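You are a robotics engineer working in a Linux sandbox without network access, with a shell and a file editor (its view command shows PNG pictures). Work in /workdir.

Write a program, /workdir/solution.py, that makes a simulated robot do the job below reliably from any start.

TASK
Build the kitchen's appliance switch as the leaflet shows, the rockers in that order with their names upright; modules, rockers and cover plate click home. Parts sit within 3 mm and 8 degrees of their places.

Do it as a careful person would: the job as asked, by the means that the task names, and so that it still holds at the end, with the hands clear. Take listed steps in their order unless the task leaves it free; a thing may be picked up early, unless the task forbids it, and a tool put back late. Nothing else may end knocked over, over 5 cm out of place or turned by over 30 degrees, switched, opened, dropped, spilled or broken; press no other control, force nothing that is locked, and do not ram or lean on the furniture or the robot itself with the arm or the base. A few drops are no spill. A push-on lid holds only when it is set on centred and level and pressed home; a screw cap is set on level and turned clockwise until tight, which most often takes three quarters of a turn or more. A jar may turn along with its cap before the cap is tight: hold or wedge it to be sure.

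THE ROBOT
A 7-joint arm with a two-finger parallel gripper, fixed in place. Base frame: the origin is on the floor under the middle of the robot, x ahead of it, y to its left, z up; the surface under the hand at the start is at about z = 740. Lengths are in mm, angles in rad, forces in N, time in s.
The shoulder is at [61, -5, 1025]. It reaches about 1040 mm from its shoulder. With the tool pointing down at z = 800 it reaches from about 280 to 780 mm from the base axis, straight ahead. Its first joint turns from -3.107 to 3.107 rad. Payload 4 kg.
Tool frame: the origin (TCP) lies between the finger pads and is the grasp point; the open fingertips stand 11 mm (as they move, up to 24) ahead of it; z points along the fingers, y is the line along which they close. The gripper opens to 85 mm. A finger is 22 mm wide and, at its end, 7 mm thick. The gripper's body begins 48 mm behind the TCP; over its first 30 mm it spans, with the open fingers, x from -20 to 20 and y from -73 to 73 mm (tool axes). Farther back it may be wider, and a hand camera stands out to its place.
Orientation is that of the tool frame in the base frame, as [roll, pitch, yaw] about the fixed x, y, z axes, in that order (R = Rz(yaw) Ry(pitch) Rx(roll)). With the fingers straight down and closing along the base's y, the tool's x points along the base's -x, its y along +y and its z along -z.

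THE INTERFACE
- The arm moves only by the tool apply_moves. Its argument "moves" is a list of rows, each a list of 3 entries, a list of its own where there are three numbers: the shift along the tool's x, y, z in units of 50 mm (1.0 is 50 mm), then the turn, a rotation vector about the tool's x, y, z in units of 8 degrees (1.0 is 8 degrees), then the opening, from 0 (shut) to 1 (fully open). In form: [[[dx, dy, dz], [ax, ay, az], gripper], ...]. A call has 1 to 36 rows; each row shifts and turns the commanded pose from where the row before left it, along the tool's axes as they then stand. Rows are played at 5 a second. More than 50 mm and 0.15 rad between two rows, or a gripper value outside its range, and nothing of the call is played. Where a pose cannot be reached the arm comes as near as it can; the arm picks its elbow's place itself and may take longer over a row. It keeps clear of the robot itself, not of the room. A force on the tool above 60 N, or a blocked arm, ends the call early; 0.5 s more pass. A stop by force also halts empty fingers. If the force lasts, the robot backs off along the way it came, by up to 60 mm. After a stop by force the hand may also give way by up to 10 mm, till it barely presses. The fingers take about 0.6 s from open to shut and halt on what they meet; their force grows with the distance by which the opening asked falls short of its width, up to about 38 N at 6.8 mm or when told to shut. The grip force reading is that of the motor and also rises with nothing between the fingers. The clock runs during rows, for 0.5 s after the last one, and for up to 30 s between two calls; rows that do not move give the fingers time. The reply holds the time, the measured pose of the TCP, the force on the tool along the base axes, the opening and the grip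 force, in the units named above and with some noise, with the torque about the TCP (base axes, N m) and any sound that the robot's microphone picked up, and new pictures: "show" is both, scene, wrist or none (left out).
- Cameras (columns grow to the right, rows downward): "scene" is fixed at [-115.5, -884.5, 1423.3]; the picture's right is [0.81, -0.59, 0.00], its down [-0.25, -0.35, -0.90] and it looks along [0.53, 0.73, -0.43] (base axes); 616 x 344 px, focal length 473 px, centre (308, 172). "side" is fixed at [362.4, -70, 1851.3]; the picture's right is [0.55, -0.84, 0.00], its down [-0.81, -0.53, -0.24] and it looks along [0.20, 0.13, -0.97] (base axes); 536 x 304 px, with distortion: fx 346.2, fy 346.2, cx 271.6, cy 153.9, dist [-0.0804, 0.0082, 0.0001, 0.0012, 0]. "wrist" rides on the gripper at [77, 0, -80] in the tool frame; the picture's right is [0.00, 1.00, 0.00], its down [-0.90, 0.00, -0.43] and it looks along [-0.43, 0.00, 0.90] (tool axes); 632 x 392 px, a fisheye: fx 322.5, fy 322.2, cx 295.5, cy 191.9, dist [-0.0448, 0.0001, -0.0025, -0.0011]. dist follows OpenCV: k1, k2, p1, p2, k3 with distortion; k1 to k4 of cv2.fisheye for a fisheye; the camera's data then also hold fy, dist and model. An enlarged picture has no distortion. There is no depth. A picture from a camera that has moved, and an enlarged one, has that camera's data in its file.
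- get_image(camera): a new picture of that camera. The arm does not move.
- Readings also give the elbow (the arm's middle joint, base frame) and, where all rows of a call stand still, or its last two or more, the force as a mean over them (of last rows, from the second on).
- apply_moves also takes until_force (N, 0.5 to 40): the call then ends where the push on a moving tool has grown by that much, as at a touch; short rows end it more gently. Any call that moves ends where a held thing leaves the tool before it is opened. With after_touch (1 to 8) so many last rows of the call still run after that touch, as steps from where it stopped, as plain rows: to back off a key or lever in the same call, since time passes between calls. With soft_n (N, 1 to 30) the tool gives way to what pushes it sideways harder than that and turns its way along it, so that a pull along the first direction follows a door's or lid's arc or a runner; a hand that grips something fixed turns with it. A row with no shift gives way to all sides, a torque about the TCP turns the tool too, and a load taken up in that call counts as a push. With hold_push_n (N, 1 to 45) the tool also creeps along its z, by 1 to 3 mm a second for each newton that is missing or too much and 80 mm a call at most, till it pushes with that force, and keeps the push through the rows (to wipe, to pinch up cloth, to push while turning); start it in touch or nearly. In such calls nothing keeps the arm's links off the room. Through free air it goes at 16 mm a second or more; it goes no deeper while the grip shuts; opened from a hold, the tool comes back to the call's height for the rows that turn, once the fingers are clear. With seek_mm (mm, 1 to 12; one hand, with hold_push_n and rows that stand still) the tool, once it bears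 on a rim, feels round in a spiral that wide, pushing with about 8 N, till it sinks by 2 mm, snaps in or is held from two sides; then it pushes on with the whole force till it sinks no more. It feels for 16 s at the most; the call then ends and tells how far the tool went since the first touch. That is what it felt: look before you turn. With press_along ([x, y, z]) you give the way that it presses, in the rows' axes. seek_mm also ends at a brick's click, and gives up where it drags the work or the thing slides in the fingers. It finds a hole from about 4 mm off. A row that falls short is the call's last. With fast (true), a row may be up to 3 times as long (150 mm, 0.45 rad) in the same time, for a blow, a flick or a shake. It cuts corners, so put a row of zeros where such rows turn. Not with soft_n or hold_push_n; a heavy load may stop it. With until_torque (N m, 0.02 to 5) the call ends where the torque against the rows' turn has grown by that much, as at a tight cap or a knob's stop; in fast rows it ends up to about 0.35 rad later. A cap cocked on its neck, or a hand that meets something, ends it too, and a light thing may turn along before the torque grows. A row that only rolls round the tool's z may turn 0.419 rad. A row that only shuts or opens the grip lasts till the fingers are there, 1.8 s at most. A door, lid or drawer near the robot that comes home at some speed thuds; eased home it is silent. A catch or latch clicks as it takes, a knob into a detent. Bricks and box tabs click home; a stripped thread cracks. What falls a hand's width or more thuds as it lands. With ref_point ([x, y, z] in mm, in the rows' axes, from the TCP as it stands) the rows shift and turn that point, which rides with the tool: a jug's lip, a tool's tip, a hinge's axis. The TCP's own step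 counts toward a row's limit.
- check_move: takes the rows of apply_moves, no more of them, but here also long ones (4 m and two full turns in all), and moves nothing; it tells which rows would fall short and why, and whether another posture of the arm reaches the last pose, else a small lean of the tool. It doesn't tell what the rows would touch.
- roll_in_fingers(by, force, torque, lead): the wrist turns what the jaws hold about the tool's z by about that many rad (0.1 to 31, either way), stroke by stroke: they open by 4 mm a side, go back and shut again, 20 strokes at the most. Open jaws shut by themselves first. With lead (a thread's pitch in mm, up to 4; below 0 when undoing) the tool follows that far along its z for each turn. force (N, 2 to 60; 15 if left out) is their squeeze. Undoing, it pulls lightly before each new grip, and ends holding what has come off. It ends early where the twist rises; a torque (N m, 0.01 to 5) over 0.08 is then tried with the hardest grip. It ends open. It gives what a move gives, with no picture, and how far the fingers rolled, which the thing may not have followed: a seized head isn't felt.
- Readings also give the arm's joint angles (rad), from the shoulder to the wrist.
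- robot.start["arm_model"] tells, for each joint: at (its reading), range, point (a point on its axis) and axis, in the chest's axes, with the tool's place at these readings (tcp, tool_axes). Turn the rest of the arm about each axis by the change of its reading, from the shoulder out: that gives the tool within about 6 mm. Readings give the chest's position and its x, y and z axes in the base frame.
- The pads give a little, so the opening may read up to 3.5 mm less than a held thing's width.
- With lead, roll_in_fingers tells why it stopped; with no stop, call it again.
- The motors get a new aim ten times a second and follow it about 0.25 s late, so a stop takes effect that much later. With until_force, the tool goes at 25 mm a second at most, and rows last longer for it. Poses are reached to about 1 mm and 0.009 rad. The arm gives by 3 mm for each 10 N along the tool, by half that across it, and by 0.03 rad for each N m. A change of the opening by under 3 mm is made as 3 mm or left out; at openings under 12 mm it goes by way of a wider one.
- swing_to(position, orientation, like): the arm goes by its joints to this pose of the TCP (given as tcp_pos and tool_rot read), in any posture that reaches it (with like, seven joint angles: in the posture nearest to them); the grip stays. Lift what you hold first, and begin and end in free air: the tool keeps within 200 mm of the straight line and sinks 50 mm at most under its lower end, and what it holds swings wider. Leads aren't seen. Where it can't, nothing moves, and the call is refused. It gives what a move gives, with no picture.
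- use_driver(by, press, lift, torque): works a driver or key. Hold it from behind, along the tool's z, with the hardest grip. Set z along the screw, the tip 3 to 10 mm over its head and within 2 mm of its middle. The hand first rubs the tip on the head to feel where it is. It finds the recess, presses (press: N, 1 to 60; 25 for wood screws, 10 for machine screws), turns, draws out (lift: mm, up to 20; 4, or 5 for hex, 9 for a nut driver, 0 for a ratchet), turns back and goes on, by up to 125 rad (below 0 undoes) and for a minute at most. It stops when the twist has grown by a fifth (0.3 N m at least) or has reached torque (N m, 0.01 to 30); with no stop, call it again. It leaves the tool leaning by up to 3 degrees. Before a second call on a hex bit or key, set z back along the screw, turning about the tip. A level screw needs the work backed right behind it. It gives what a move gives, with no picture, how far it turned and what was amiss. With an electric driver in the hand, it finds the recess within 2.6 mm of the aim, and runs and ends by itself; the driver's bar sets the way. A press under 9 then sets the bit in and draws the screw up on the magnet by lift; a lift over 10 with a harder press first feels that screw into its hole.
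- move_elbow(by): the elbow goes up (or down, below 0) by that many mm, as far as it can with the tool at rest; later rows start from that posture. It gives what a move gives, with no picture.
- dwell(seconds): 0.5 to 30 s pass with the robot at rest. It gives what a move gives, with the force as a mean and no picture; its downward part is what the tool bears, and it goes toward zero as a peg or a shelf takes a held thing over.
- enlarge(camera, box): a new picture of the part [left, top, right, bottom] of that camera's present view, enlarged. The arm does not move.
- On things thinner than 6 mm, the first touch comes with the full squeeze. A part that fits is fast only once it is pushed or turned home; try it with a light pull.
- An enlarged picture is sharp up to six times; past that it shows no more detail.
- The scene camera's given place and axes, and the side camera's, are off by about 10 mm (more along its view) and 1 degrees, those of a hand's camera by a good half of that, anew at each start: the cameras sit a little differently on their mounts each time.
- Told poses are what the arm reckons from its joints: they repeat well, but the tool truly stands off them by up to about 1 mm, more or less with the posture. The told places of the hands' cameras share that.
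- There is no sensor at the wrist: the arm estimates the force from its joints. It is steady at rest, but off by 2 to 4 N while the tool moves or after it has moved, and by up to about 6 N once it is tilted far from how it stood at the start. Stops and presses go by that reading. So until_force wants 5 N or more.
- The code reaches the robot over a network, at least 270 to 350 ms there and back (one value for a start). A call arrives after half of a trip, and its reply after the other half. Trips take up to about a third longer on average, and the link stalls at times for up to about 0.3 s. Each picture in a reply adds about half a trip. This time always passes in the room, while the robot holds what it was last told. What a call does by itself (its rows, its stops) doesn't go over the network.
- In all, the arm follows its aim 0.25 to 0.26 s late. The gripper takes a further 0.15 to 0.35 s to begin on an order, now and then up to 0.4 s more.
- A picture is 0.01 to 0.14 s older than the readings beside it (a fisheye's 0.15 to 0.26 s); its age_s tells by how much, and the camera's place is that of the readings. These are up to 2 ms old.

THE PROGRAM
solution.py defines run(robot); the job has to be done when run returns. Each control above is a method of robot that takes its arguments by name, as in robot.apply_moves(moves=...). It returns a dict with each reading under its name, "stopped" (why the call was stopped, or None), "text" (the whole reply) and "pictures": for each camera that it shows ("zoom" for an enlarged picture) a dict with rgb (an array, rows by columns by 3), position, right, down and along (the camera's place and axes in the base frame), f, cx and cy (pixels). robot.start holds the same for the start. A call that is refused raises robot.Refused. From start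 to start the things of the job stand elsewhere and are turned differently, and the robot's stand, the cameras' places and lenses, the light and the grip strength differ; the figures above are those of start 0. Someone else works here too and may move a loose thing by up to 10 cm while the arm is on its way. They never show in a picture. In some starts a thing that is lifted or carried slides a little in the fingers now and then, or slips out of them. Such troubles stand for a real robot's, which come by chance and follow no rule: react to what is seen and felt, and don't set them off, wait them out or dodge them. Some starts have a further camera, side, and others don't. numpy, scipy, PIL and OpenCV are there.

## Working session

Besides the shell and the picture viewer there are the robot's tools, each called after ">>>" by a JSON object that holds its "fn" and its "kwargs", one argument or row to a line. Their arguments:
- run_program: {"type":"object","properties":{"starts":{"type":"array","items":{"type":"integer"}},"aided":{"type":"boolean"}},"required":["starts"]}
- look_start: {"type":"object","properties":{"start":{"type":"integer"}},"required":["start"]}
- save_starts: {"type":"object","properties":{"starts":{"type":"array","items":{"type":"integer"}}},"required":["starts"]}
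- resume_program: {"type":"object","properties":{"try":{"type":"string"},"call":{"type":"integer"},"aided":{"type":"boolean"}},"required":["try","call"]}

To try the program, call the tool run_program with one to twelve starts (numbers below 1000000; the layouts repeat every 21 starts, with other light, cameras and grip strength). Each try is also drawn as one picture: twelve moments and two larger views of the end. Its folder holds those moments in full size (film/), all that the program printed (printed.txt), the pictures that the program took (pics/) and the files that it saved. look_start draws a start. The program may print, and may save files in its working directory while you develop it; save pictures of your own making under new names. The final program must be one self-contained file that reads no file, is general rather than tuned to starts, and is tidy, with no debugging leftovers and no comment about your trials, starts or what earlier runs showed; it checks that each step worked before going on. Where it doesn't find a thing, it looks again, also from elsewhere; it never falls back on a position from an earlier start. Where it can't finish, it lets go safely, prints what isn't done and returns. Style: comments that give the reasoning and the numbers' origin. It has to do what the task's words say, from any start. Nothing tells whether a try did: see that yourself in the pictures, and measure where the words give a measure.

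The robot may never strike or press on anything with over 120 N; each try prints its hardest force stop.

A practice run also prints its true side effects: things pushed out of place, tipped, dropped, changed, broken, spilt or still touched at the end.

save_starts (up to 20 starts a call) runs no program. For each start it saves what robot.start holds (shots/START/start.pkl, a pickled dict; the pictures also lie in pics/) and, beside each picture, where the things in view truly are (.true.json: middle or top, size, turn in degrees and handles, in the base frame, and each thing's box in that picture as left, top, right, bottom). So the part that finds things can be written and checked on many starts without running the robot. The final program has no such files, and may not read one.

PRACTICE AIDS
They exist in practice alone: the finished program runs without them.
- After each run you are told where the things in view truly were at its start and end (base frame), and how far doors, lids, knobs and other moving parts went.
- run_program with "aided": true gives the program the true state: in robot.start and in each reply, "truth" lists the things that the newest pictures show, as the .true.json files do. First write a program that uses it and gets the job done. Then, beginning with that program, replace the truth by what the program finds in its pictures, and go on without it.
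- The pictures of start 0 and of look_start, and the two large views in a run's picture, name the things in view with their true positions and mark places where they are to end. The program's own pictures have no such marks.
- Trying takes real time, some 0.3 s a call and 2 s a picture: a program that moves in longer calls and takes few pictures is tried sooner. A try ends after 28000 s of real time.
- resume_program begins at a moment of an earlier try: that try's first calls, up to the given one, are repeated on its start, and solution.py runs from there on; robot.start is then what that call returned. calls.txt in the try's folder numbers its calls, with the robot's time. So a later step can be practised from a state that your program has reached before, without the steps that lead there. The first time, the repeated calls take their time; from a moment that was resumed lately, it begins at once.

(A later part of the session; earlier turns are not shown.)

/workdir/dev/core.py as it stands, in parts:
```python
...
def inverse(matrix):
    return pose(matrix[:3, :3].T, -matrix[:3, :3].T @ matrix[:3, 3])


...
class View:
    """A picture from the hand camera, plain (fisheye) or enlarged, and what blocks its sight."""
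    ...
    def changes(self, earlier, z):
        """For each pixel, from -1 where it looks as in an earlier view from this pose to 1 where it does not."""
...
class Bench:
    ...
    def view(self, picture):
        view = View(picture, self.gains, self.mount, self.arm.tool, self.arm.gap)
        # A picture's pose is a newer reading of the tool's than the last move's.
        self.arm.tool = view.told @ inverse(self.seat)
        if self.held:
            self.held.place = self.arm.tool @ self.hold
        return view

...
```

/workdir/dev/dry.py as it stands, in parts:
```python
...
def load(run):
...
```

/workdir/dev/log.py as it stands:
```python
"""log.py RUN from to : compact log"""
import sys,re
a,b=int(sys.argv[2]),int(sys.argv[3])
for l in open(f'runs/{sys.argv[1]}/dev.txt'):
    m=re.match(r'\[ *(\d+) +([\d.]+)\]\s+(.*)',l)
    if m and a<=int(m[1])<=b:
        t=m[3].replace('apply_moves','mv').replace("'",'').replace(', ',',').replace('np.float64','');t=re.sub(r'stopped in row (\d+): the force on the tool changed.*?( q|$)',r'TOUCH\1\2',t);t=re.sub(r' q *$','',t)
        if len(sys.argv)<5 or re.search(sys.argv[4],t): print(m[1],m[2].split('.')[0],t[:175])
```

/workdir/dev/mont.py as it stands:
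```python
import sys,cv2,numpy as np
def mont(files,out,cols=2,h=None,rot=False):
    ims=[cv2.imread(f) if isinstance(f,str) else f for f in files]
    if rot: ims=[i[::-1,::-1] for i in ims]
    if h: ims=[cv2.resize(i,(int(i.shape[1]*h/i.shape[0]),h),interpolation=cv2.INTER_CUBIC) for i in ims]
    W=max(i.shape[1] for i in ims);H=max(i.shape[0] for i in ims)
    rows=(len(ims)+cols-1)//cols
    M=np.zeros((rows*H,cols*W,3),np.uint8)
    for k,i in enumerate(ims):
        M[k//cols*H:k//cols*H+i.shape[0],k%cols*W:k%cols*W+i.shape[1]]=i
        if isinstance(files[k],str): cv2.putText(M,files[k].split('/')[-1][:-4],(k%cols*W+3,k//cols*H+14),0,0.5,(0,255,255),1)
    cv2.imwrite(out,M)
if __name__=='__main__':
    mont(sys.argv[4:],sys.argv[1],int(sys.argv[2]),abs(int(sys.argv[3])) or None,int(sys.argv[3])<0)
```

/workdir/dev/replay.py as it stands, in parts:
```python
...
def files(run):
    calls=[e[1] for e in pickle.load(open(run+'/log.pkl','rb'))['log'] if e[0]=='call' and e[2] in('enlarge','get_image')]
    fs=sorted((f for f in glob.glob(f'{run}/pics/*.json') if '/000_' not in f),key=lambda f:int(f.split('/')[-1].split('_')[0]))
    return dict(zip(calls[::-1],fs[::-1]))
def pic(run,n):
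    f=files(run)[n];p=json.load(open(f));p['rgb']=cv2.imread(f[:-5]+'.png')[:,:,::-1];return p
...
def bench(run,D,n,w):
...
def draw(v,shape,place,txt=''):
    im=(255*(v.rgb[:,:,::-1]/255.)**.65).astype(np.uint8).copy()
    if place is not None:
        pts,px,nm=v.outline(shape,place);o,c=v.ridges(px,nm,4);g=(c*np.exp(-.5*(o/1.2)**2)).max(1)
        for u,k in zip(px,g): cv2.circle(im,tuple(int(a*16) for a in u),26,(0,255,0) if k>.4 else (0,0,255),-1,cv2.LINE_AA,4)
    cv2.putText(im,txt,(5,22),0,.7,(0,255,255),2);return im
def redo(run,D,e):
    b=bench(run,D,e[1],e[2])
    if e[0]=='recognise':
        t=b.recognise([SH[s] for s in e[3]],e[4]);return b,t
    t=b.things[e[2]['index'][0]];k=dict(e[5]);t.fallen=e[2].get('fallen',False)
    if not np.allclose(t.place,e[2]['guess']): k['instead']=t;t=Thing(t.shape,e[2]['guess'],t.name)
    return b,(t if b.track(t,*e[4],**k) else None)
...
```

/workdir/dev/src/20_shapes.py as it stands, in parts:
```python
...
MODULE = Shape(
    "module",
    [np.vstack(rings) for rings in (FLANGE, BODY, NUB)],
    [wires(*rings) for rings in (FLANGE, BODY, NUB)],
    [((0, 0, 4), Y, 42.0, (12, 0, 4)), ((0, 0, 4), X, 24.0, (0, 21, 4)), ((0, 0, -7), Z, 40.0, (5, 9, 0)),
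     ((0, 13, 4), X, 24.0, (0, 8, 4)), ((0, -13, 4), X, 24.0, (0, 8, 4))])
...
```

>>> {"fn": "run_program", "kwargs": {
  "starts": [233,234,235,236,237,238]
}}

```text
start 233: the program ran to its end; ended at 799 s after 450 calls; force stops 0; side effects: none; picture: runs/031_start233/film.png
truly, at the start (base frame, mm): grid frame middle [95.0, -584.0, 744.0], turned 40.0 degrees; switch module middle [558.0, -602.0, 752.0], turned 28.0 degrees; switch module middle [417.0, -641.0, 752.0], turned 24.0 degrees; switch module middle [355.0, -576.0, 752.0], turned 40.0 degrees; switch module middle [535.0, -695.0, 752.0], turned 126.0 degrees; switch module middle [373.0, -510.0, 752.0], turned 21.0 degrees; red hob rocker middle [634.0, -137.0, 746.0], turned 173.0 degrees; orange oven rocker middle [457.0, -355.0, 746.0], turned -37.0 degrees; blue fridge rocker middle [613.0, -277.0, 746.0], turned 112.0 degrees; green washer rocker middle [696.0, -31.0, 746.0], turned 132.0 degrees; yellow hood rocker middle [646.0, -333.0, 746.0], turned 152.0 degrees; steel cover plate middle [754.0, -450.0, 750.0], turned 129.0 degrees; appliance switch leaflet middle [309.0, -294.0, 873.0], turned 48.0 degrees
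truly, at the end (base frame, mm): grid frame middle [546.0, -446.0, 800.0], turned 46.0 degrees; switch module middle [242.0, -600.0, 752.0], turned -1.0 degrees; switch module middle [359.0, -558.0, 760.0], turned 0.0 degrees; switch module middle [528.0, -464.0, 799.0], turned 46.0 degrees; switch module middle [546.0, -446.0, 799.0], turned 46.0 degrees; switch module middle [511.0, -482.0, 800.0], turned 46.0 degrees; red hob rocker middle [634.0, -137.0, 746.0], turned 173.0 degrees; orange oven rocker middle [457.0, -355.0, 746.0], turned -37.0 degrees; blue fridge rocker middle [613.0, -277.0, 746.0], turned 112.0 degrees; green washer rocker middle [696.0, -31.0, 746.0], turned 132.0 degrees; yellow hood rocker middle [646.0, -333.0, 746.0], turned 152.0 degrees; steel cover plate middle [754.0, -450.0, 750.0], turned 129.0 degrees; appliance switch leaflet middle [309.0, -294.0, 873.0], turned 48.0 degrees
[113 223s] Trying again: test drop.
[203 380s] Trying again: test drop.
[295 542s] Trying again: test drop.
[360 661s] Trying again: the arm did not get there (out of reach).
[400 722s] Trying again: the module does not go in.
[435 771s] Trying again: the module does not go in.
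[450 798s] Trying again: the module is no longer where it was.
[450 798s] stopped
calls 450 t 797.6 cpu 154

start 234: the program ran to its end; ended at 1273 s after 679 calls; force stops 0; side effects: none; picture: runs/031_start234/film.png
truly, at the start (base frame, mm): grid frame middle [465.0, 97.0, 744.0], turned -97.0 degrees; switch module middle [750.0, 482.0, 752.0], turned 137.0 degrees; switch module middle [694.0, 213.0, 752.0], turned -152.0 degrees; switch module middle [779.0, 147.0, 752.0], turned 166.0 degrees; switch module middle [607.0, 266.0, 752.0], turned 18.0 degrees; switch module middle [748.0, 14.0, 752.0], turned -157.0 degrees; red hob rocker middle [781.0, -204.0, 746.0], turned 124.0 degrees; orange oven rocker middle [693.0, -330.0, 746.0], turned -106.0 degrees; blue fridge rocker middle [732.0, -114.0, 746.0], turned -88.0 degrees; green washer rocker middle [636.0, -180.0, 746.0], turned 115.0 degrees; yellow hood rocker middle [498.0, -95.0, 746.0], turned 49.0 degrees; steel cover plate middle [476.0, -210.0, 750.0], turned -5.0 degrees
truly, at the end (base frame, mm): grid frame middle [650.0, 30.0, 796.0], turned -90.0 degrees; switch module middle [650.0, -20.0, 794.0], turned 90.0 degrees; switch module middle [650.0, 30.0, 794.0], turned -90.0 degrees; switch module middle [650.0, 5.0, 794.0], turned 90.0 degrees; switch module middle [651.0, 55.0, 794.0], turned -90.0 degrees; switch module middle [651.0, 80.0, 794.0], turned -90.0 degrees; red hob rocker middle [781.0, -204.0, 746.0], turned 124.0 degrees; orange oven rocker middle [693.0, -330.0, 746.0], turned -106.0 degrees; blue fridge rocker middle [732.0, -114.0, 746.0], turned -88.0 degrees; green washer rocker middle [636.0, -180.0, 746.0], turned 115.0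 degrees; yellow hood rocker middle [498.0, -95.0, 746.0], turned 49.0 degrees; steel cover plate middle [476.0, -210.0, 750.0], turned -5.0 degrees; appliance switch leaflet middle [925.0, 89.0, 873.0], turned -88.0 degrees
[119 241s] Trying again: test drop.
[201 378s] Trying again: the module does not go in.
[278 505s] Trying again: test drop.
[393 723s] Trying again: the arm did not get there (stopped in row 13: the held thing left the tool; the commanded pose is now the measured one).
[523 967s] Trying again: test drop.
[599 1112s] Trying again: the module slipped out.
[628 1185s] Trying again: test drop.
[679 1273s] stopped
calls 679 t 1273.3 cpu 208

start 235: the program ran to its end; ended at 603 s after 270 calls; force stops 0; side effects: none; picture: runs/031_start235/film.png
truly, at the start (base frame, mm): grid frame middle [536.0, 223.0, 744.0], turned 12.0 degrees; switch module middle [746.0, 156.0, 752.0], turned 172.0 degrees; switch module middle [518.0, 320.0, 752.0], turned 11.0 degrees; switch module middle [506.0, 488.0, 752.0], turned 103.0 degrees; switch module middle [731.0, 351.0, 752.0], turned 74.0 degrees; switch module middle [619.0, 406.0, 752.0], turned 130.0 degrees; red hob rocker middle [759.0, 82.0, 746.0], turned -88.0 degrees; orange oven rocker middle [670.0, -110.0, 746.0], turned -139.0 degrees; blue fridge rocker middle [863.0, -296.0, 746.0], turned 86.0 degrees; green washer rocker middle [791.0, -152.0, 746.0], turned -52.0 degrees; yellow hood rocker middle [751.0, -5.0, 746.0], turned -153.0 degrees; steel cover plate middle [440.0, 58.0, 750.0], turned 18.0 degrees
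truly, at the end (base frame, mm): grid frame middle [579.0, 166.0, 773.0], turned -167.0 degrees; switch module middle [521.0, 240.0, 760.0], turned -80.0 degrees; switch module middle [648.0, 118.0, 764.0], turned -86.0 degrees; switch module middle [506.0, 488.0, 752.0], turned 103.0 degrees; switch module middle [731.0, 351.0, 752.0], turned 74.0 degrees; switch module middle [619.0, 407.0, 752.0], turned 130.0 degrees; red hob rocker middle [759.0, 82.0, 746.0], turned -88.0 degrees; orange oven rocker middle [670.0, -110.0, 746.0], turned -139.0 degrees; blue fridge rocker middle [863.0, -296.0, 746.0], turned 86.0 degrees; green washer rocker middle [791.0, -152.0, 746.0], turned -52.0 degrees; yellow hood rocker middle [751.0, -5.0, 746.0], turned -153.0 degrees; steel cover plate middle [440.0, 58.0, 750.0], turned 18.0 degrees; appliance switch leaflet middle [938.0, 103.0, 873.0], turned -92.0 degrees
[112 232s] Trying again: test drop.
[173 371s] Trying again: the arm did not get there (out of reach).
[218 467s] Trying again: the module did not click home.
[261 582s] Trying again: the module did not click home.
[270 593s] Trying again: the module is no longer where it was.
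[270 593s] stopped
calls 270 t 593.1 cpu 204

start 236: the program ran to its end; ended at 993 s after 527 calls; force stops 0; side effects: none; picture: runs/031_start236/film.png
truly, at the start (base frame, mm): grid frame middle [502.0, 234.0, 744.0], turned -137.0 degrees; switch module middle [516.0, 359.0, 752.0], turned 90.0 degrees; switch module middle [451.0, 78.0, 752.0], turned -121.0 degrees; switch module middle [822.0, 353.0, 752.0], turned -26.0 degrees; switch module middle [735.0, 127.0, 752.0], turned 45.0 degrees; switch module middle [684.0, 384.0, 752.0], turned -88.0 degrees; red hob rocker middle [679.0, -83.0, 746.0], turned -149.0 degrees; orange oven rocker middle [688.0, -160.0, 746.0], turned -87.0 degrees; blue fridge rocker middle [712.0, -286.0, 746.0], turned 152.0 degrees; green washer rocker middle [705.0, 44.0, 746.0], turned 148.0 degrees; yellow hood rocker middle [592.0, -158.0, 746.0], turned -180.0 degrees; steel cover plate middle [413.0, -106.0, 750.0], turned 99.0 degrees; appliance switch leaflet middle [889.0, -34.0, 873.0], turned -90.0 degrees
truly, at the end (base frame, mm): grid frame middle [601.0, 30.0, 796.0], turned -90.0 degrees; switch module middle [601.0, 30.0, 794.0], turned -90.0 degrees; switch module middle [601.0, 80.0, 794.0], turned -89.0 degrees; switch module middle [601.0, -20.0, 794.0], turned -90.0 degrees; switch module middle [601.0, 55.0, 794.0], turned 90.0 degrees; switch module middle [601.0, 5.0, 794.0], turned 90.0 degrees; red hob rocker middle [679.0, -83.0, 746.0], turned -149.0 degrees; orange oven rocker middle [688.0, -160.0, 746.0], turned -87.0 degrees; blue fridge rocker middle [712.0, -286.0, 746.0], turned 152.0 degrees; green washer rocker middle [705.0, 44.0, 746.0],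 turned 148.0 degrees; yellow hood rocker middle [592.0, -158.0, 746.0], turned -180.0 degrees; steel cover plate middle [406.0, -107.0, 750.0], turned 102.0 degrees; appliance switch leaflet middle [889.0, -34.0, 873.0], turned -90.0 degrees
[98 197s] Trying again: test drop.
[149 294s] Trying again: the module is no longer where it was.
[196 376s] Trying again: test drop.
[276 523s] Trying again: test drop.
[372 692s] Trying again: test drop.
[444 823s] Trying again: test drop.
[480 909s] Trying again: no module can be found.
[527 993s] stopped
calls 527 t 992.7 cpu 146

start 237: the program ran to its end; ended at 1276 s after 630 calls; force stops 0; side effects: none; picture: runs/031_start237/film.png
truly, at the start (base frame, mm): grid frame middle [485.0, 187.0, 744.0], turned 177.0 degrees; switch module middle [627.0, 425.0, 752.0], turned 172.0 degrees; switch module middle [943.0, 410.0, 752.0], turned 90.0 degrees; switch module middle [746.0, 226.0, 752.0], turned 163.0 degrees; switch module middle [562.0, 464.0, 752.0], turned 3.0 degrees; switch module middle [659.0, 362.0, 752.0], turned 85.0 degrees; red hob rocker middle [767.0, 97.0, 746.0], turned -92.0 degrees; orange oven rocker middle [490.0, 104.0, 746.0], turned 161.0 degrees; blue fridge rocker middle [946.0, -190.0, 746.0], turned 164.0 degrees; green washer rocker middle [767.0, -165.0, 746.0], turned -164.0 degrees; yellow hood rocker middle [733.0, -39.0, 746.0], turned -30.0 degrees; steel cover plate middle [603.0, -257.0, 750.0], turned -94.0 degrees
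truly, at the end (base frame, mm): grid frame middle [650.0, 80.0, 796.0], turned 90.0 degrees; switch module middle [650.0, 105.0, 794.0], turned 90.0 degrees; switch module middle [520.0, 240.0, 760.0], turned 160.0 degrees; switch module middle [750.0, 216.0, 752.0], turned 0.0 degrees; switch module middle [650.0, 80.0, 794.0], turned -90.0 degrees; switch module middle [650.0, 130.0, 794.0], turned 90.0 degrees; red hob rocker middle [806.0, 62.0, 746.0], turned -81.0 degrees; orange oven rocker middle [490.0, 104.0, 746.0], turned 161.0 degrees; blue fridge rocker middle [946.0, -190.0, 746.0], turned 164.0 degrees; green washer rocker middle [767.0, -165.0, 746.0], turned -164.0 degrees; yellow hood rocker middle [733.0, -39.0, 746.0], turned -30.0 degrees; steel cover plate middle [603.0, -257.0, 750.0], turned -94.0 degrees; appliance switch leaflet middle [920.0, 70.0, 873.0], turned -89.0 degrees
[114 235s] Trying again: test drop.
[166 355s] Trying again: the module has slid too far in the fingers.
[259 522s] Trying again: test drop.
[319 630s] Trying again: the module must be taken another way.
[354 695s] Trying again: test drop.
[384 758s] Trying again: the module is no longer where it was.
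[440 865s] Trying again: test drop.
[517 1047s] Trying again: the module does not go in.
[556 1118s] Trying again: the module does not go in.
[584 1167s] Trying again: the arm did not get there (stopped in row 1: the held thing left the tool; the commanded pose is now the measured one).
[630 1276s] Trying again: the arm did not get there (stopped in row 7: the held thing left the tool; the commanded pose is now the measured one).
[630 1276s] stopped
calls 630 t 1275.5 cpu 313

start 238: the program ran to its end; ended at 1144 s after 601 calls; force stops 0; side effects: none; picture: runs/031_start238/film.png
truly, at the start (base frame, mm): grid frame middle [609.0, 347.0, 744.0], turned 162.0 degrees; switch module middle [422.0, 497.0, 752.0], turned -180.0 degrees; switch module middle [699.0, 201.0, 752.0], turned 104.0 degrees; switch module middle [802.0, 468.0, 752.0], turned 121.0 degrees; switch module middle [602.0, 498.0, 752.0], turned -170.0 degrees; switch module middle [689.0, 108.0, 752.0], turned -140.0 degrees; red hob rocker middle [618.0, -105.0, 746.0], turned 73.0 degrees; orange oven rocker middle [695.0, -350.0, 746.0], turned 7.0 degrees; blue fridge rocker middle [639.0, -55.0, 746.0], turned -75.0 degrees; green washer rocker middle [613.0, -295.0, 746.0], turned 20.0 degrees; yellow hood rocker middle [503.0, -255.0, 746.0], turned 31.0 degrees; steel cover plate middle [424.0, -77.0, 750.0], turned -117.0 degrees
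truly, at the end (base frame, mm): grid frame middle [601.0, 80.0, 796.0], turned 90.0 degrees; switch module middle [601.0, 30.0, 794.0], turned 90.0 degrees; switch module middle [601.0, 130.0, 794.0], turned -90.0 degrees; switch module middle [601.0, 55.0, 794.0], turned 90.0 degrees; switch module middle [601.0, 80.0, 794.0], turned 90.0 degrees; switch module middle [601.0, 105.0, 794.0], turned 90.0 degrees; red hob rocker middle [618.0, -105.0, 746.0], turned 73.0 degrees; orange oven rocker middle [695.0, -350.0, 746.0], turned 7.0 degrees; blue fridge rocker middle [639.0, -55.0, 746.0], turned -75.0 degrees; green washer rocker middle [613.0, -295.0, 746.0], turned 20.0 degrees; yellow hood rocker middle [503.0, -255.0, 746.0], turned 31.0 degrees; steel cover plate middle [423.0, -78.0, 750.0], turned -117.0 degrees; appliance switch leaflet middle [862.0, 115.0, 873.0], turned -90.0 degrees
[112 232s] Trying again: test drop.
[212 418s] Trying again: test drop.
[319 618s] Trying again: test drop.
[420 809s] Trying again: the module does not go in.
[487 936s] Trying again: test drop.
[544 1041s] Trying again: test drop.
[601 1144s] stopped
calls 601 t 1143.6 cpu 177
```

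```bash
cd /workdir; for s in 233 234 235 236 237 238; do echo == $s; grep -E "DROP|PRINT|tilted|relocation|> press|> take|> set_in|locate" runs/031_start$s/dev.txt | awk '/DROP/{p=1} p' | sed -E 's/ +/ /g; s/\[ ?([0-9]+) [0-9.]+\]/\1/; s/Trying again: //; s/tilted module \[[^]]*\]/tilt/; s/relocation module/rel/; s/> take \[.module.\]/T/; s/> set_in \[\]/S/; s/> press \[.module.\]/P/; s/locate \[[^]]*\] ([0-9.]+).*/L\1/; s/PRINT //; s/\(.cost., np.float64//; s/, .w.,//; s/, .lean.,//' | cut -c1-75 | sed -E 's/^[0-9]+ (T|S|P|L)/\1/' | tr '\n' ';' | cut -c1-2300; echo; done
```

```text
== 233
113 DROP module [-7.4, 7.2, 38.5];113 test drop.;119 rel (1.15) 40.0 10) 0.36;T;134 rel (1.24) 42.0 26) 0.22;T;T;S;L0.74;P;176 rel (1.08) 42.0 35) 0.3;T;T;203 DROP module [-0.9, -1.9, 52.0];203 test drop.;210 tilt [515.3, -468.0, 820.1, 14.7, 43.3, -135.0] 0.75 6.09;212 rel (0.14) 42.0 44) 0.51;T;T;S;L0.74;P;251 rel (0.64) 42.0 26) 0.63;T;267 rel (0.97) 42.0 45) 0.31;T;T;295 DROP module [-0.1, 0.7, 52.0];295 test drop.;301 tilt [544.6, -449.1, 824.5, -11.7, -4.3, -133.4] 0.72 6.36;303 rel (1.29) 40.0 18) 0.27;T;322 tilt [547.5, -449.9, 814.4, 3.5, 2.0, -135.2] 0.77 5.84;324 rel (0.97) 42.0 45) 0.17;T;345 tilt [547.7, -449.8, 814.7, 4.0, 2.0, -135.2] 0.78 5.71;T;S;L0.41;360 the arm did not get there (out of reach).;375 tilt [523.1, -434.8, 786.4, 88.3, 47.2, -136.1] 0.62 5.93;377 rel None 2.39;T;S;L0.64;L0.67;L0.64;400 the module does not go in.;412 rel None 2.33;T;S;L0.62;L0.61;L0.61;435 the module does not go in.;447 rel (1.16) 24.0 42) 4.21;T;450 the module is no longer where it was.;450 stopped;

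== 234
119 DROP module [0.8, -1.0, 38.5];119 test drop.;125 tilt [661.4, 104.4, 812.1, 5.5, 76.2, 62.9] 0.67 7.55;127 rel (0.19) 42.0 1) 0.45;T;142 rel (0.37) 42.0 10) 0.5;T;158 rel (0.97) 42.0 45) 0.29;T;T;S;L0.81;L0.78;L0.77;201 the module does not go in.;T;S;L0.79;P;235 rel (0.19) 42.0 0) 0.43;T;250 rel (1.08) 42.0 35) 0.3;T;T;278 DROP module [9.0, -7.0, 52.0];278 test drop.;284 tilt [653.6, -0.4, 821.9, 84.5, -26.7, 7.2] 0.64 6.02;286 rel (0.19) 42.0 0) 0.52;T;308 tilt [651.3, -1.5, 812.0, -84.4, -30.7, -178.6] 0.62 6.2;310 rel (1.08) 42.0 35) 0.52;T;331 tilt [650.7, -1.0, 819.2, -84.0, -29.2, -178.5] 0.68 5.62;T;S;L0.72;L0.77;P;365 rel (1.24) 42.0 26) 0.25;T;T;393 the arm did not get there (stopped in row 13: the held thing left the t;396 tilt None 0.72 8.23;400 tilt None 0.49 5.7;400 rel (0.37) 42.0 10) 0.63;T;420 tilt [652.1, 7.6, 818.1, 4.6, -64.8, 90.3] 0.71 6.06;423 rel (0.97) 42.0 21) 0.28;T;T;S;L0.73;P;464 rel (0.19) 42.0 0) 0.38;T;479 rel (0.19) 42.0 0) 0.49;T;495 rel (0.97) 42.0 45) 0.23;T;T;523 DROP module [-0.2, -0.9, 52.0];523 test drop.;529 tilt [651.7, 9.9, 820.1, -13.5, -43.2, -72.4] 0.76 6.76;531 rel (0.14) 42.0 44) 0.57;T;T;S;L0.8;P;572 rel (1.44) 40.0 26) 0.36;T;588 rel (1.24) 42.0 26) 0.34;T;599 the module slipped out.;606 tilt None 0.66 6.28;607 tilt None 0.79 6.64;608 tilt None 0.78 6.4;T;628 DROP module [2.0, 11.5, 52.0];628 test drop.;634 tilt [650.0, -13.7, 818.4, 0.1, -42.8, -90.5] 0.73 6.06;637 rel (0.14) 42.0 40) 0.52;T;T;S;L0.78;L0.76;P;679 stopped;

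== 235
112 DROP module [-0.1, -1.3, 38.5];112 test drop.;119 tilt None 0.54 7.31;120 tilt None 0.58 7.3;120 rel (0.19) 42.0 0) 0.62;T;140 tilt None 0.76 7.06;141 tilt None 0.56 6.92;141 rel (0.97) 42.0 45) 0.35;T;162 tilt [663.3, 124.4, 767.8, 97.5, 22.1, -2.4] 0.55 6.43;T;S;173 the arm did not get there (out of reach).;188 tilt None 0.77 6.26;189 tilt None 0.53 6.71;190 tilt [652.4, 25.1, 749.8, -177.8, -6.2, -90.0] 0.66 6.43;T;S;L0.43;P;218 the module did not click home.;226 tilt None 0.56 7.56;227 tilt None 0.48 7.6;229 tilt None 0.46 6.02;230 tilt [617.2, 370.9, 767.9, 0.0, 33.5, 122.8] 0.76 6.2;232 rel (0.14) 42.0 34) 0.36;T;P;261 the module did not click home.;T;270 the module is no longer where it was.;270 stopped;

== 236
98 DROP module [-9.4, -20.5, 38.5];98 test drop.;104 tilt [584.8, 64.5, 808.4, -178.6, -83.9, -78.2] 0.67 7.49;106 rel (0.97) 42.0 45) 0.59;T;T;S;L0.69;P;146 rel (0.19) 42.0 0) 1.21;T;149 the module is no longer where it was.;151 rel (0.19) 42.0 0) 0.98;T;167 rel (0.97) 42.0 45) 0.48;T;T;196 DROP module [-1.1, 0.3, 52.0];196 test drop.;202 tilt [607.7, 53.9, 811.9, 38.5, -0.2, 89.8] 0.75 6.3;204 rel (1.74) 24.0 20) 0.54;T;T;S;L0.71;P;247 rel (0.97) 42.0 45) 0.53;T;T;276 DROP module [-4.3, 7.8, 52.0];276 test drop.;282 tilt [595.5, -18.1, 811.8, 1.7, -79.8, 94.7] 0.7 6.01;284 rel (0.97) 42.0 45) 0.35;T;T;S;L0.74;P;328 rel (0.37) 42.0 10) 0.29;T;344 rel (0.97) 42.0 44) 0.23;T;T;372 DROP module [-2.1, -14.9, 52.0];372 test drop.;375 tilt None 0.66 7.87;375 rel (2.83) 24.0 26) 0.31;T;T;S;L0.72;P;418 rel (0.97) 42.0 45) 0.2;T;T;444 DROP module [6.0, 5.0, 52.0];444 test drop.;450 tilt None 0.45 6.42;480 no module can be found.;488 tilt [599.6, -13.1, 820.3, 15.8, -41.7, -102.4] 0.69 6.09;490 rel (0.14) 42.0 44) 0.56;T;T;S;L0.69;P;527 stopped;

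== 237
114 DROP module [2.2, 11.9, 38.5];114 test drop.;120 tilt None 0.56 6.89;121 tilt None 0.52 7.65;122 tilt None 0.52 7.37;122 rel (0.97) 42.0 45) 0.28;T;144 tilt None 0.53 6.39;145 tilt None 0.53 6.37;146 tilt None 0.43 6.61;T;S;L0.73;166 the module has slid too far in the fingers.;180 tilt [830.1, 265.9, 783.6, 73.0, -36.8, -144.1] 0.57 6.49;T;S;L0.76;P;209 rel (0.19) 42.0 0) 0.27;T;227 rel (1.08) 42.0 35) 0.68;T;T;259 DROP module [-6.2, 0.0, 52.0];259 test drop.;265 tilt [635.3, 51.7, 812.7, 43.1, -80.8, 93.1] 0.73 6.47;267 rel (1.24) 42.0 26) 0.26;T;T;S;L0.77;P;316 rel (1.06) 42.0 50) 0.33;T;319 the module must be taken another way.;324 rel (1.08) 42.0 35) 0.27;T;T;354 DROP module [-0.5, -2.0, 52.0];354 test drop.;360 tilt None 0.73 8.41;362 tilt [806.1, 116.4, 757.9, 83.5, 1.0, 171.3] 0.66 5.93;364 rel (1.19) 40.0 12) 0.59;T;380 rel (0.34) 42.0 10) 0.57;T;384 the module is no longer where it was.;T;S;L0.79;P;411 rel (1.32) 24.0 45) 0.36;T;T;440 DROP module [-1.4, -1.8, 52.0];440 test drop.;446 tilt None 0.42 6.79;447 tilt None 0.48 6.17;448 tilt None 0.55 5.97;448 rel (2.16) 40.0 58) 1.56;T;467 tilt None 0.54 6.12;468 tilt None 0.49 6.71;469 tilt None 0.56 6.24;469 rel (0.97) 42.0 45) 0.22;T;490 tilt None 0.59 6.67;491 tilt None 0.77 6.74;492 tilt None 0.61 6.44;T;S;L0.68;L0.7;L0.7;517 the module does not go in.;531 tilt None 0.45 6.55;532 tilt None 0.7 6.33;533 tilt None 0.45 6.31;T;S;L0.69;L0.69;L0.69;556 the module does not go in.;570 tilt [646.9, 22.1, 822.2, 66.0, -59.6, 36.9] 0.59 6.02;T;S;L0.77;584 the arm did not get there (stopped in row 1: the held thing left the to;591 tilt None 0.52 6.0;592 tilt [659.0, 39.4, 812.5, 7.9, 81.2, -78.1] 0.79 6.57;594 rel (0.97) 42.0 42) 0.54;T;617 tilt None 0.56 5.95;618 tilt [798.3, 155.2, 759.9, -82.9, -0.1, -17.2] 0.77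 6.05;621 rel (1.19) 40.0 13) 0.82;T;630 the arm did not get there (stopped in row 7: the held thing left the to;630 stopped;

== 238
112 DROP module [-23.3, -9.1, 38.5];112 test drop.;115 tilt None 0.73 9.43;115 rel (0.19) 42.0 0) 0.52;T;130 rel (1.08) 42.0 35) 0.48;T;146 rel (1.08) 42.0 35) 0.4;T;T;S;L0.7;P;186 rel (1.24) 42.0 26) 0.26;T;T;212 DROP module [-19.7, 6.0, 52.0];212 test drop.;218 tilt [603.1, 69.5, 811.5, 2.2, -84.9, 0.7] 0.81 6.95;221 rel (0.19) 42.0 1) 0.87;T;236 rel (0.97) 42.0 45) 0.26;T;T;S;L0.76;P;277 rel (0.37) 42.0 10) 0.33;T;292 rel (1.24) 42.0 26) 0.29;T;T;319 DROP module [-7.7, -3.9, 52.0];319 test drop.;325 tilt [598.0, 63.3, 830.1, 76.2, 68.7, -3.6] 0.57 6.16;328 rel (1.61) 40.0 35) 0.59;T;348 tilt [598.0, 63.2, 827.6, 75.2, 69.8, -4.5] 0.56 5.81;351 rel (0.19) 42.0 1) 0.75;T;370 tilt [594.5, 62.3, 819.8, -86.3, -29.7, -172.4] 0.73 5.93;372 rel (1.08) 42.0 35) 0.29;T;393 tilt [597.9, 63.2, 827.7, 76.1, 69.7, -3.7] 0.6 6.8;T;S;L0.74;L0.75;L0.74;420 the module does not go in.;434 tilt [595.4, 61.2, 811.9, 13.8, -83.3, 85.3] 0.72 5.81;436 rel (0.97) 42.0 45) 0.38;T;T;S;L0.76;P;T;487 DROP module [-0.2, -11.8, 52.0];487 test drop.;T;S;L0.73;P;516 rel (1.24) 42.0 26) 0.29;T;T;544 DROP module [1.7, 5.2, 52.0];544 test drop.;547 rel (0.83) 24.0 0) 1.13;T;562 rel (1.37) 24.0 35) 0.48;T;T;S;L0.71;P;601 stopped;
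```

```bash
cd /workdir; cat dev/t_fall.py; python dev/log.py 031_start233 295 362 'track|tilted|reloc|PRINT|> |locate|TOUCH|fallen' | cut -c1-150
```

```text
"""t_fall.py RUN[:call]... : replay find_fallen, draw"""
import pickle,sys,time;sys.path.insert(0,'dev')
from replay import *
def cases(a):
    run='runs/'+a.split(':')[0];D=pickle.load(open(run+'/log.pkl','rb'))
    es=[e for e in D['log'] if e[0]=='fallen']
    if ':' in a: es=[e for e in es if str(e[1]) in a.split(':')[1:]]
    return [(run,D,e) for e in es]
def setup(run,D,e):
    b=bench(run,D,e[5]+1,e[2]);vs=[]
    for n in e[4:6]:
        p=pic(run,n);v=b.view(p);v=View(p,b.mount,b.arm.tool,85);vs.append(v)
    return b,vs
if __name__=='__main__':
    ims=[]
    for a in sys.argv[1:]:
        for run,D,e in cases(a):
            b,(v0,v1)=setup(run,D,e);ch=v1.changes(v0,b.level+40)
            im=draw(v1,None,None,str(e[1]));cs,_=cv2.findContours(np.uint8(ch>0),cv2.RETR_LIST,1);cv2.drawContours(im,cs,-1,(255,0,255),1);ims.append(im)
            t0=time.time();e[1]>e[5] and b.find_fallen(SH[e[3]],v0,v1);t=b.things[-1] if b.things[-1].fallen else None
            if e[1]>e[5]: ims.append(draw(b.last,SH[e[3]],t and t.place));print(a,e[1],t and (t.place[:3,3].round(),t.up.round(2)),round(time.time()-t0,1))
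    mont(ims,'dev/a.png',4,400)
295 542 PRINT Trying again: test drop.
295 542 > recover []
297 543 scan 10 -> 10 0.19
299 547 scan 10 -> 10 0.21
301 547 tilted module [544.0,-450.0,780.0] [544.6,-449.1,824.5,-11.7,-4.3,-133.4] 0.72 6.36
301 547 fallen 1
303 558 track module False moved [0.0,0.0,0.0] [0.0,0.0,0.0] 0.52 0.72
303 558 relocation module (cost,(1.29),w,40.0,lean,18) 0.27
303 558 > take [module]
305 564 scan 10 -> 10 0.19
306 564 track module True moved [-1.87,2.29,-1.29] [-0.1,-0.5,-0.1] 0.77 0.36
310 572 > park []
311 572 track module True moved [2.01,-0.78,0.53] [-0.1,0.9,-0.1] 0.71 0.32
313 575 track module True moved [-0.06,0.38,-0.08] [-0.0,0.0,0.1] 0.72 0.31
318 582 track module True moved [-1.56,0.66,-0.75] [-0.3,-0.3,-0.0] 0.78 0.4
320 585 scan 10 -> 10 0.2
322 585 tilted module [543.0,-450.0,780.0] [547.5,-449.9,814.4,3.5,2.0,-135.2] 0.77 5.84
322 585 fallen 1
324 596 track module False moved [0.0,0.0,0.0] [0.0,0.0,0.0] 0.46 0.75
324 596 relocation module (cost,(0.97),w,42.0,lean,45) 0.17
324 596 > take [module]
327 603 scan 10 -> 10 0.18
328 603 track module True moved [1.26,0.03,0.26] [0.1,0.3,-0.0] 0.76 0.37
332 612 > park []
333 612 track module True moved [-0.03,0.08,-0.33] [-0.4,2.3,-0.5] 0.81 0.29
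336 619 track module True moved [-1.08,0.53,0.49] [-0.1,-1.2,0.5] 0.88 0.31
341 625 track module True moved [0.63,1.03,0.83] [0.0,-0.6,0.4] 0.73 0.44
343 630 scan 10 -> 10 0.18
345 630 tilted module [544.0,-450.0,780.0] [547.7,-449.8,814.7,4.0,2.0,-135.2] 0.78 5.71
345 630 fallen 1
347 641 track module False moved [0.0,0.0,0.0] [0.0,0.0,0.0] 0.53 0.72
347 641 > take [module]
349 644 scan 10 -> 10 0.19
350 644 track module True moved [-1.26,-0.04,-1.55] [0.1,0.1,-0.5] 0.81 0.44
354 653 > set_in []
357 657 track module True moved [-0.07,0.09,-0.38] [-0.1,-0.1,0.1] 0.84 0.21
358 657 locate [0.3,-0.1,0.2,-0.6,2.8,-0.4] 0.41 337 0.14
360 661 PRINT Trying again: the arm did not get there (out of reach).
360 661 > recover []
362 664 > park []
```

```bash
cd /workdir; cat > dev/t_fall2.py <<'E'
import sys;sys.path.insert(0,'dev')
from replay import *
def cases(run):
    D=pickle.load(open(run+'/log.pkl','rb'))
    for e in D['log']:
        if e[0]=='fallen': yield D,e
def views(run,D,e):
    out=[]
    for n in e[4:6]:
        b=bench(run,D,n,e[2]);b.held=None;b.arm.gap=85;p=pic(run,n)
        told=View(p,b.gains,b.mount,b.arm.tool,85).told;b.arm.tool=told@inverse(b.seat);out.append(b.view(p))
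    return b,out
if __name__=='__main__':
  ims=[]
  for a in sys.argv[1:]:
    run,n=a.split(':');run='runs/'+run
    for D,e in cases(run):
        if e[5]==int(n) or abs(e[5]-int(n))<4 and e[5]<=int(n):
            b,(then,now)=views(run,D,e);ch=now.changes(then,b.level+40)
            ims+=[draw(now,None,None,a[-7:]),np.repeat((ch[...,None]*127+128).astype(np.uint8),3,2)];break
  mont(ims,'dev/a.png',4,390)
E
OMP_NUM_THREADS=1 python dev/t_fall2.py 031_start235:119 031_start236:450 031_start237:120 031_start237:446 031_start234:606 031_start238:325
```

```text
(no output)
```

View /workdir/dev/a.png

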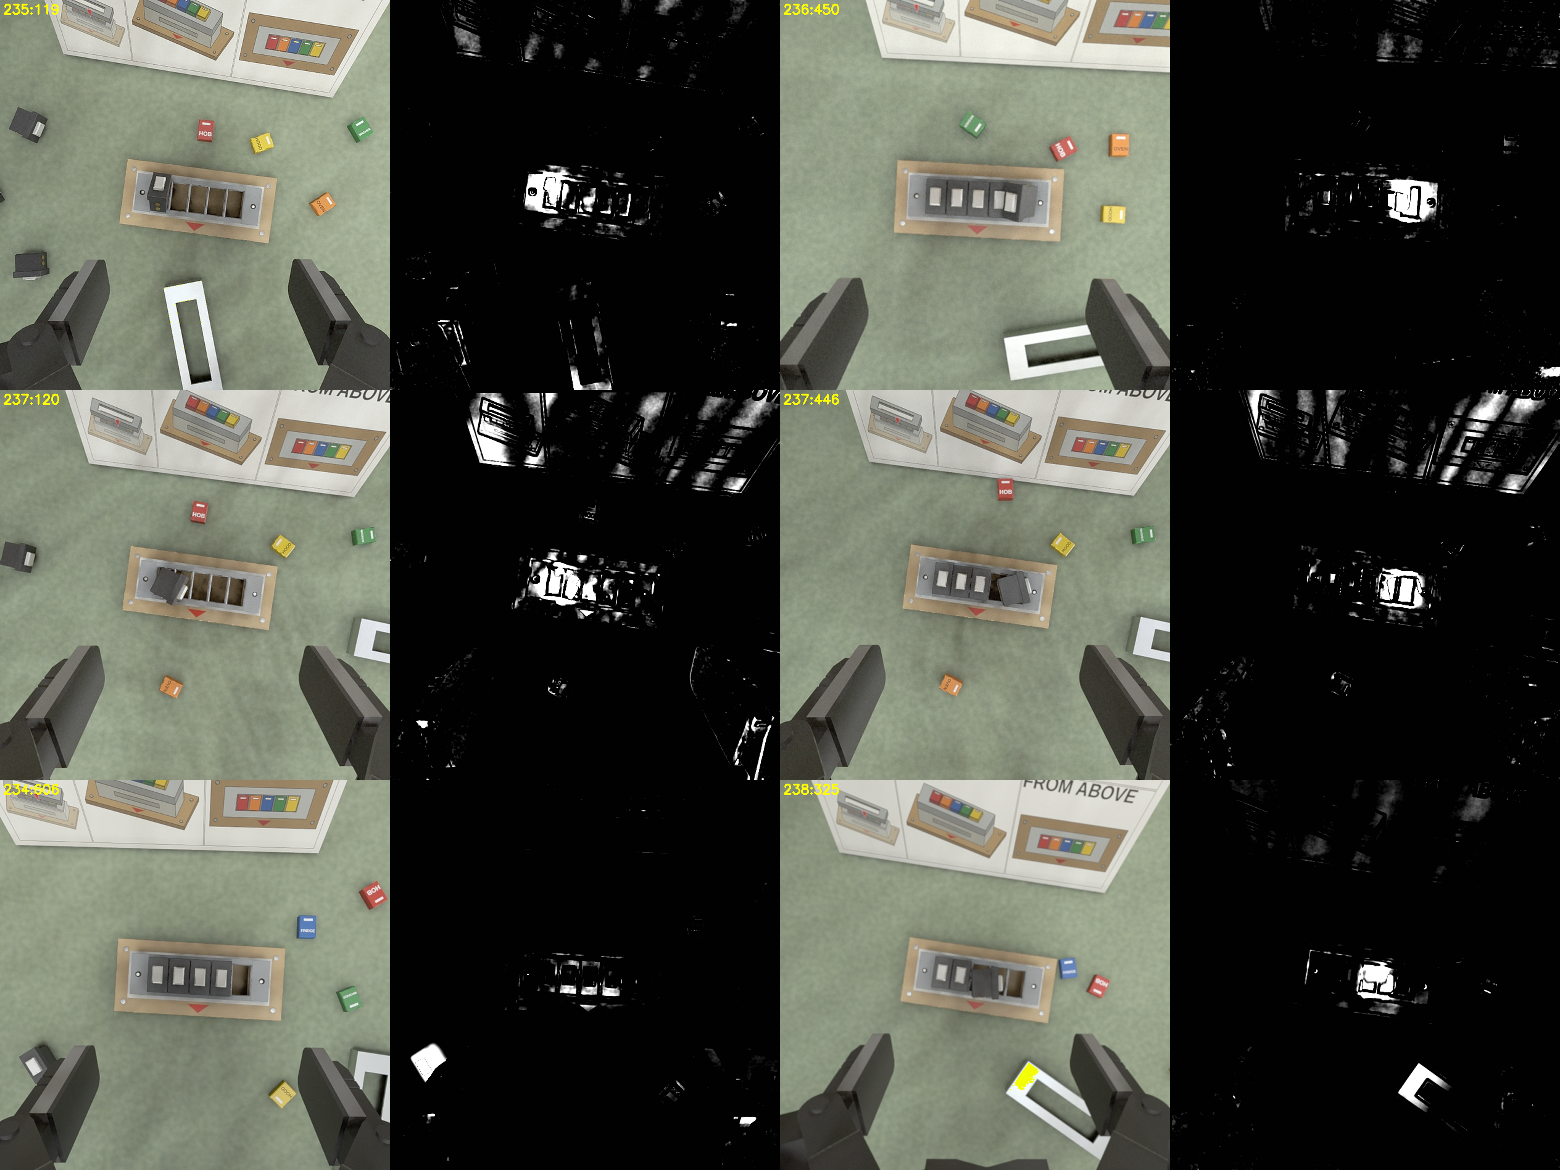

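```bash
cd /workdir; cat > /tmp/t.py <<'E'
import sys;sys.path.insert(0,'dev')
from replay import *
run='runs/031_start233';D=pickle.load(open(run+'/log.pkl','rb'));ims=[]
for e in D['log']:
    if e[0]=='track' and e[1] in(303,324):
        b,t=redo(run,D,e);ims+=[draw(b.last,MODULE,e[2]['guess'])]
ims+=[files(run)[n][:-5]+'.png' for n in(301,358)]
mont(ims,'dev/a.png',4,400)
E
OMP_NUM_THREADS=1 python /tmp/t.py; python dev/log.py 031_start233 354 362 | cut -c1-170;  python dev/log.py 031_start235 160 174 | cut -c1-170
```

```text
354 653 mv 2  tcp [358.6,-519.3,816.3] F [-0.5,-0.4,-3.3] gap 42.0 46.1  
354 653 > set_in []
355 656 mv 12  tcp [545.8,-445.1,883.2] F [-3.0,5.2,9.2] gap 42.0 46.0   q [-0.78,1.0,-0.12,0.78,0.1,1.37,1.48]
356 657 mv 3  tcp [545.8,-445.1,883.2] F [-3.2,5.2,9.5] gap 42.0 45.9  
357 657 track module True moved [-0.07,0.09,-0.38] [-0.1,-0.1,0.1] 0.84 0.21
358 657 locate [0.3,-0.1,0.2,-0.6,2.8,-0.4] 0.41 337 0.14
359 660 mv 1  tcp [545.5,-444.9,883.1] F [-1.1,2.3,7.9] gap 42.0 45.4  
360 661 mv 3  tcp [545.5,-444.9,883.1] F [-1.2,2.2,8.0] gap 42.0 45.6  
360 661 PRINT Trying again: the arm did not get there (out of reach).
360 661 > recover []
361 662 mv 2  tcp [544.0,-446.9,904.9] F [0.2,2.6,-2.1] gap 42.0 45.9  
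362 664 mv 3  tcp [543.7,-447.4,905.6] F [-1.2,2.7,-1.2] gap 42.0 45.7  
362 664 > park []
160 341 scan 12 -> 12 0.22
162 341 tilted module [658.0,138.0,779.0] [663.3,124.4,767.8,97.5,22.1,-2.4] 0.55 6.43
162 341 fallen 1
163 354 mv 14  tcp [667.3,116.1,837.3] F [1.9,1.6,0.2] gap 85.2 0.0   q [0.27,0.92,0.18,1.1,-0.16,1.14,1.7]
164 354 track module False moved [0.0,0.0,0.0] [0.0,0.0,0.0] 0.26 1.15
164 354 > take [module]
165 357 mv 6  tcp [520.2,238.4,849.0] F [1.9,1.4,0.6] gap 56.4 0.0  
166 357 scan 12 -> 12 0.24
167 357 track module True moved [0.44,-0.06,0.97] [-0.0,0.3,0.1] 0.82 0.43
168 360 mv 2  tcp [519.4,237.9,834.1] F [0.9,-0.1,0.7] gap 56.4 0.0  
169 363 mv 9 {until_force: 8} tcp [520.5,238.1,789.4] F [0.5,1.3,-0.2] gap 56.4 0.1   q [0.63,0.79,0.26,1.59,-0.25,0.79,1.13]
170 365 mv 1  tcp [520.5,238.2,789.8] F [0.7,1.2,-0.3] gap 42.0 40.1  
171 366 mv 1  tcp [520.2,238.6,814.6] F [0.4,1.8,-1.6] gap 42.0 40.4  
171 366 > set_in []
172 369 mv 10  tcp [625.1,125.9,867.0] F [-25.1,-5.3,14.3] gap 42.0 40.7   q [0.32,0.87,0.24,1.12,-0.19,1.28,1.48]
173 371 mv 3  tcp [625.3,126.3,867.2] F [-25.3,-4.5,14.2] gap 42.0 41.1  
173 371 PRINT Trying again: the arm did not get there (out of reach).
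173 371 > recover []
174 372 mv 2  tcp [647.6,129.7,891.1] F [0.0,1.2,-1.4] gap 42.0 40.6  
```

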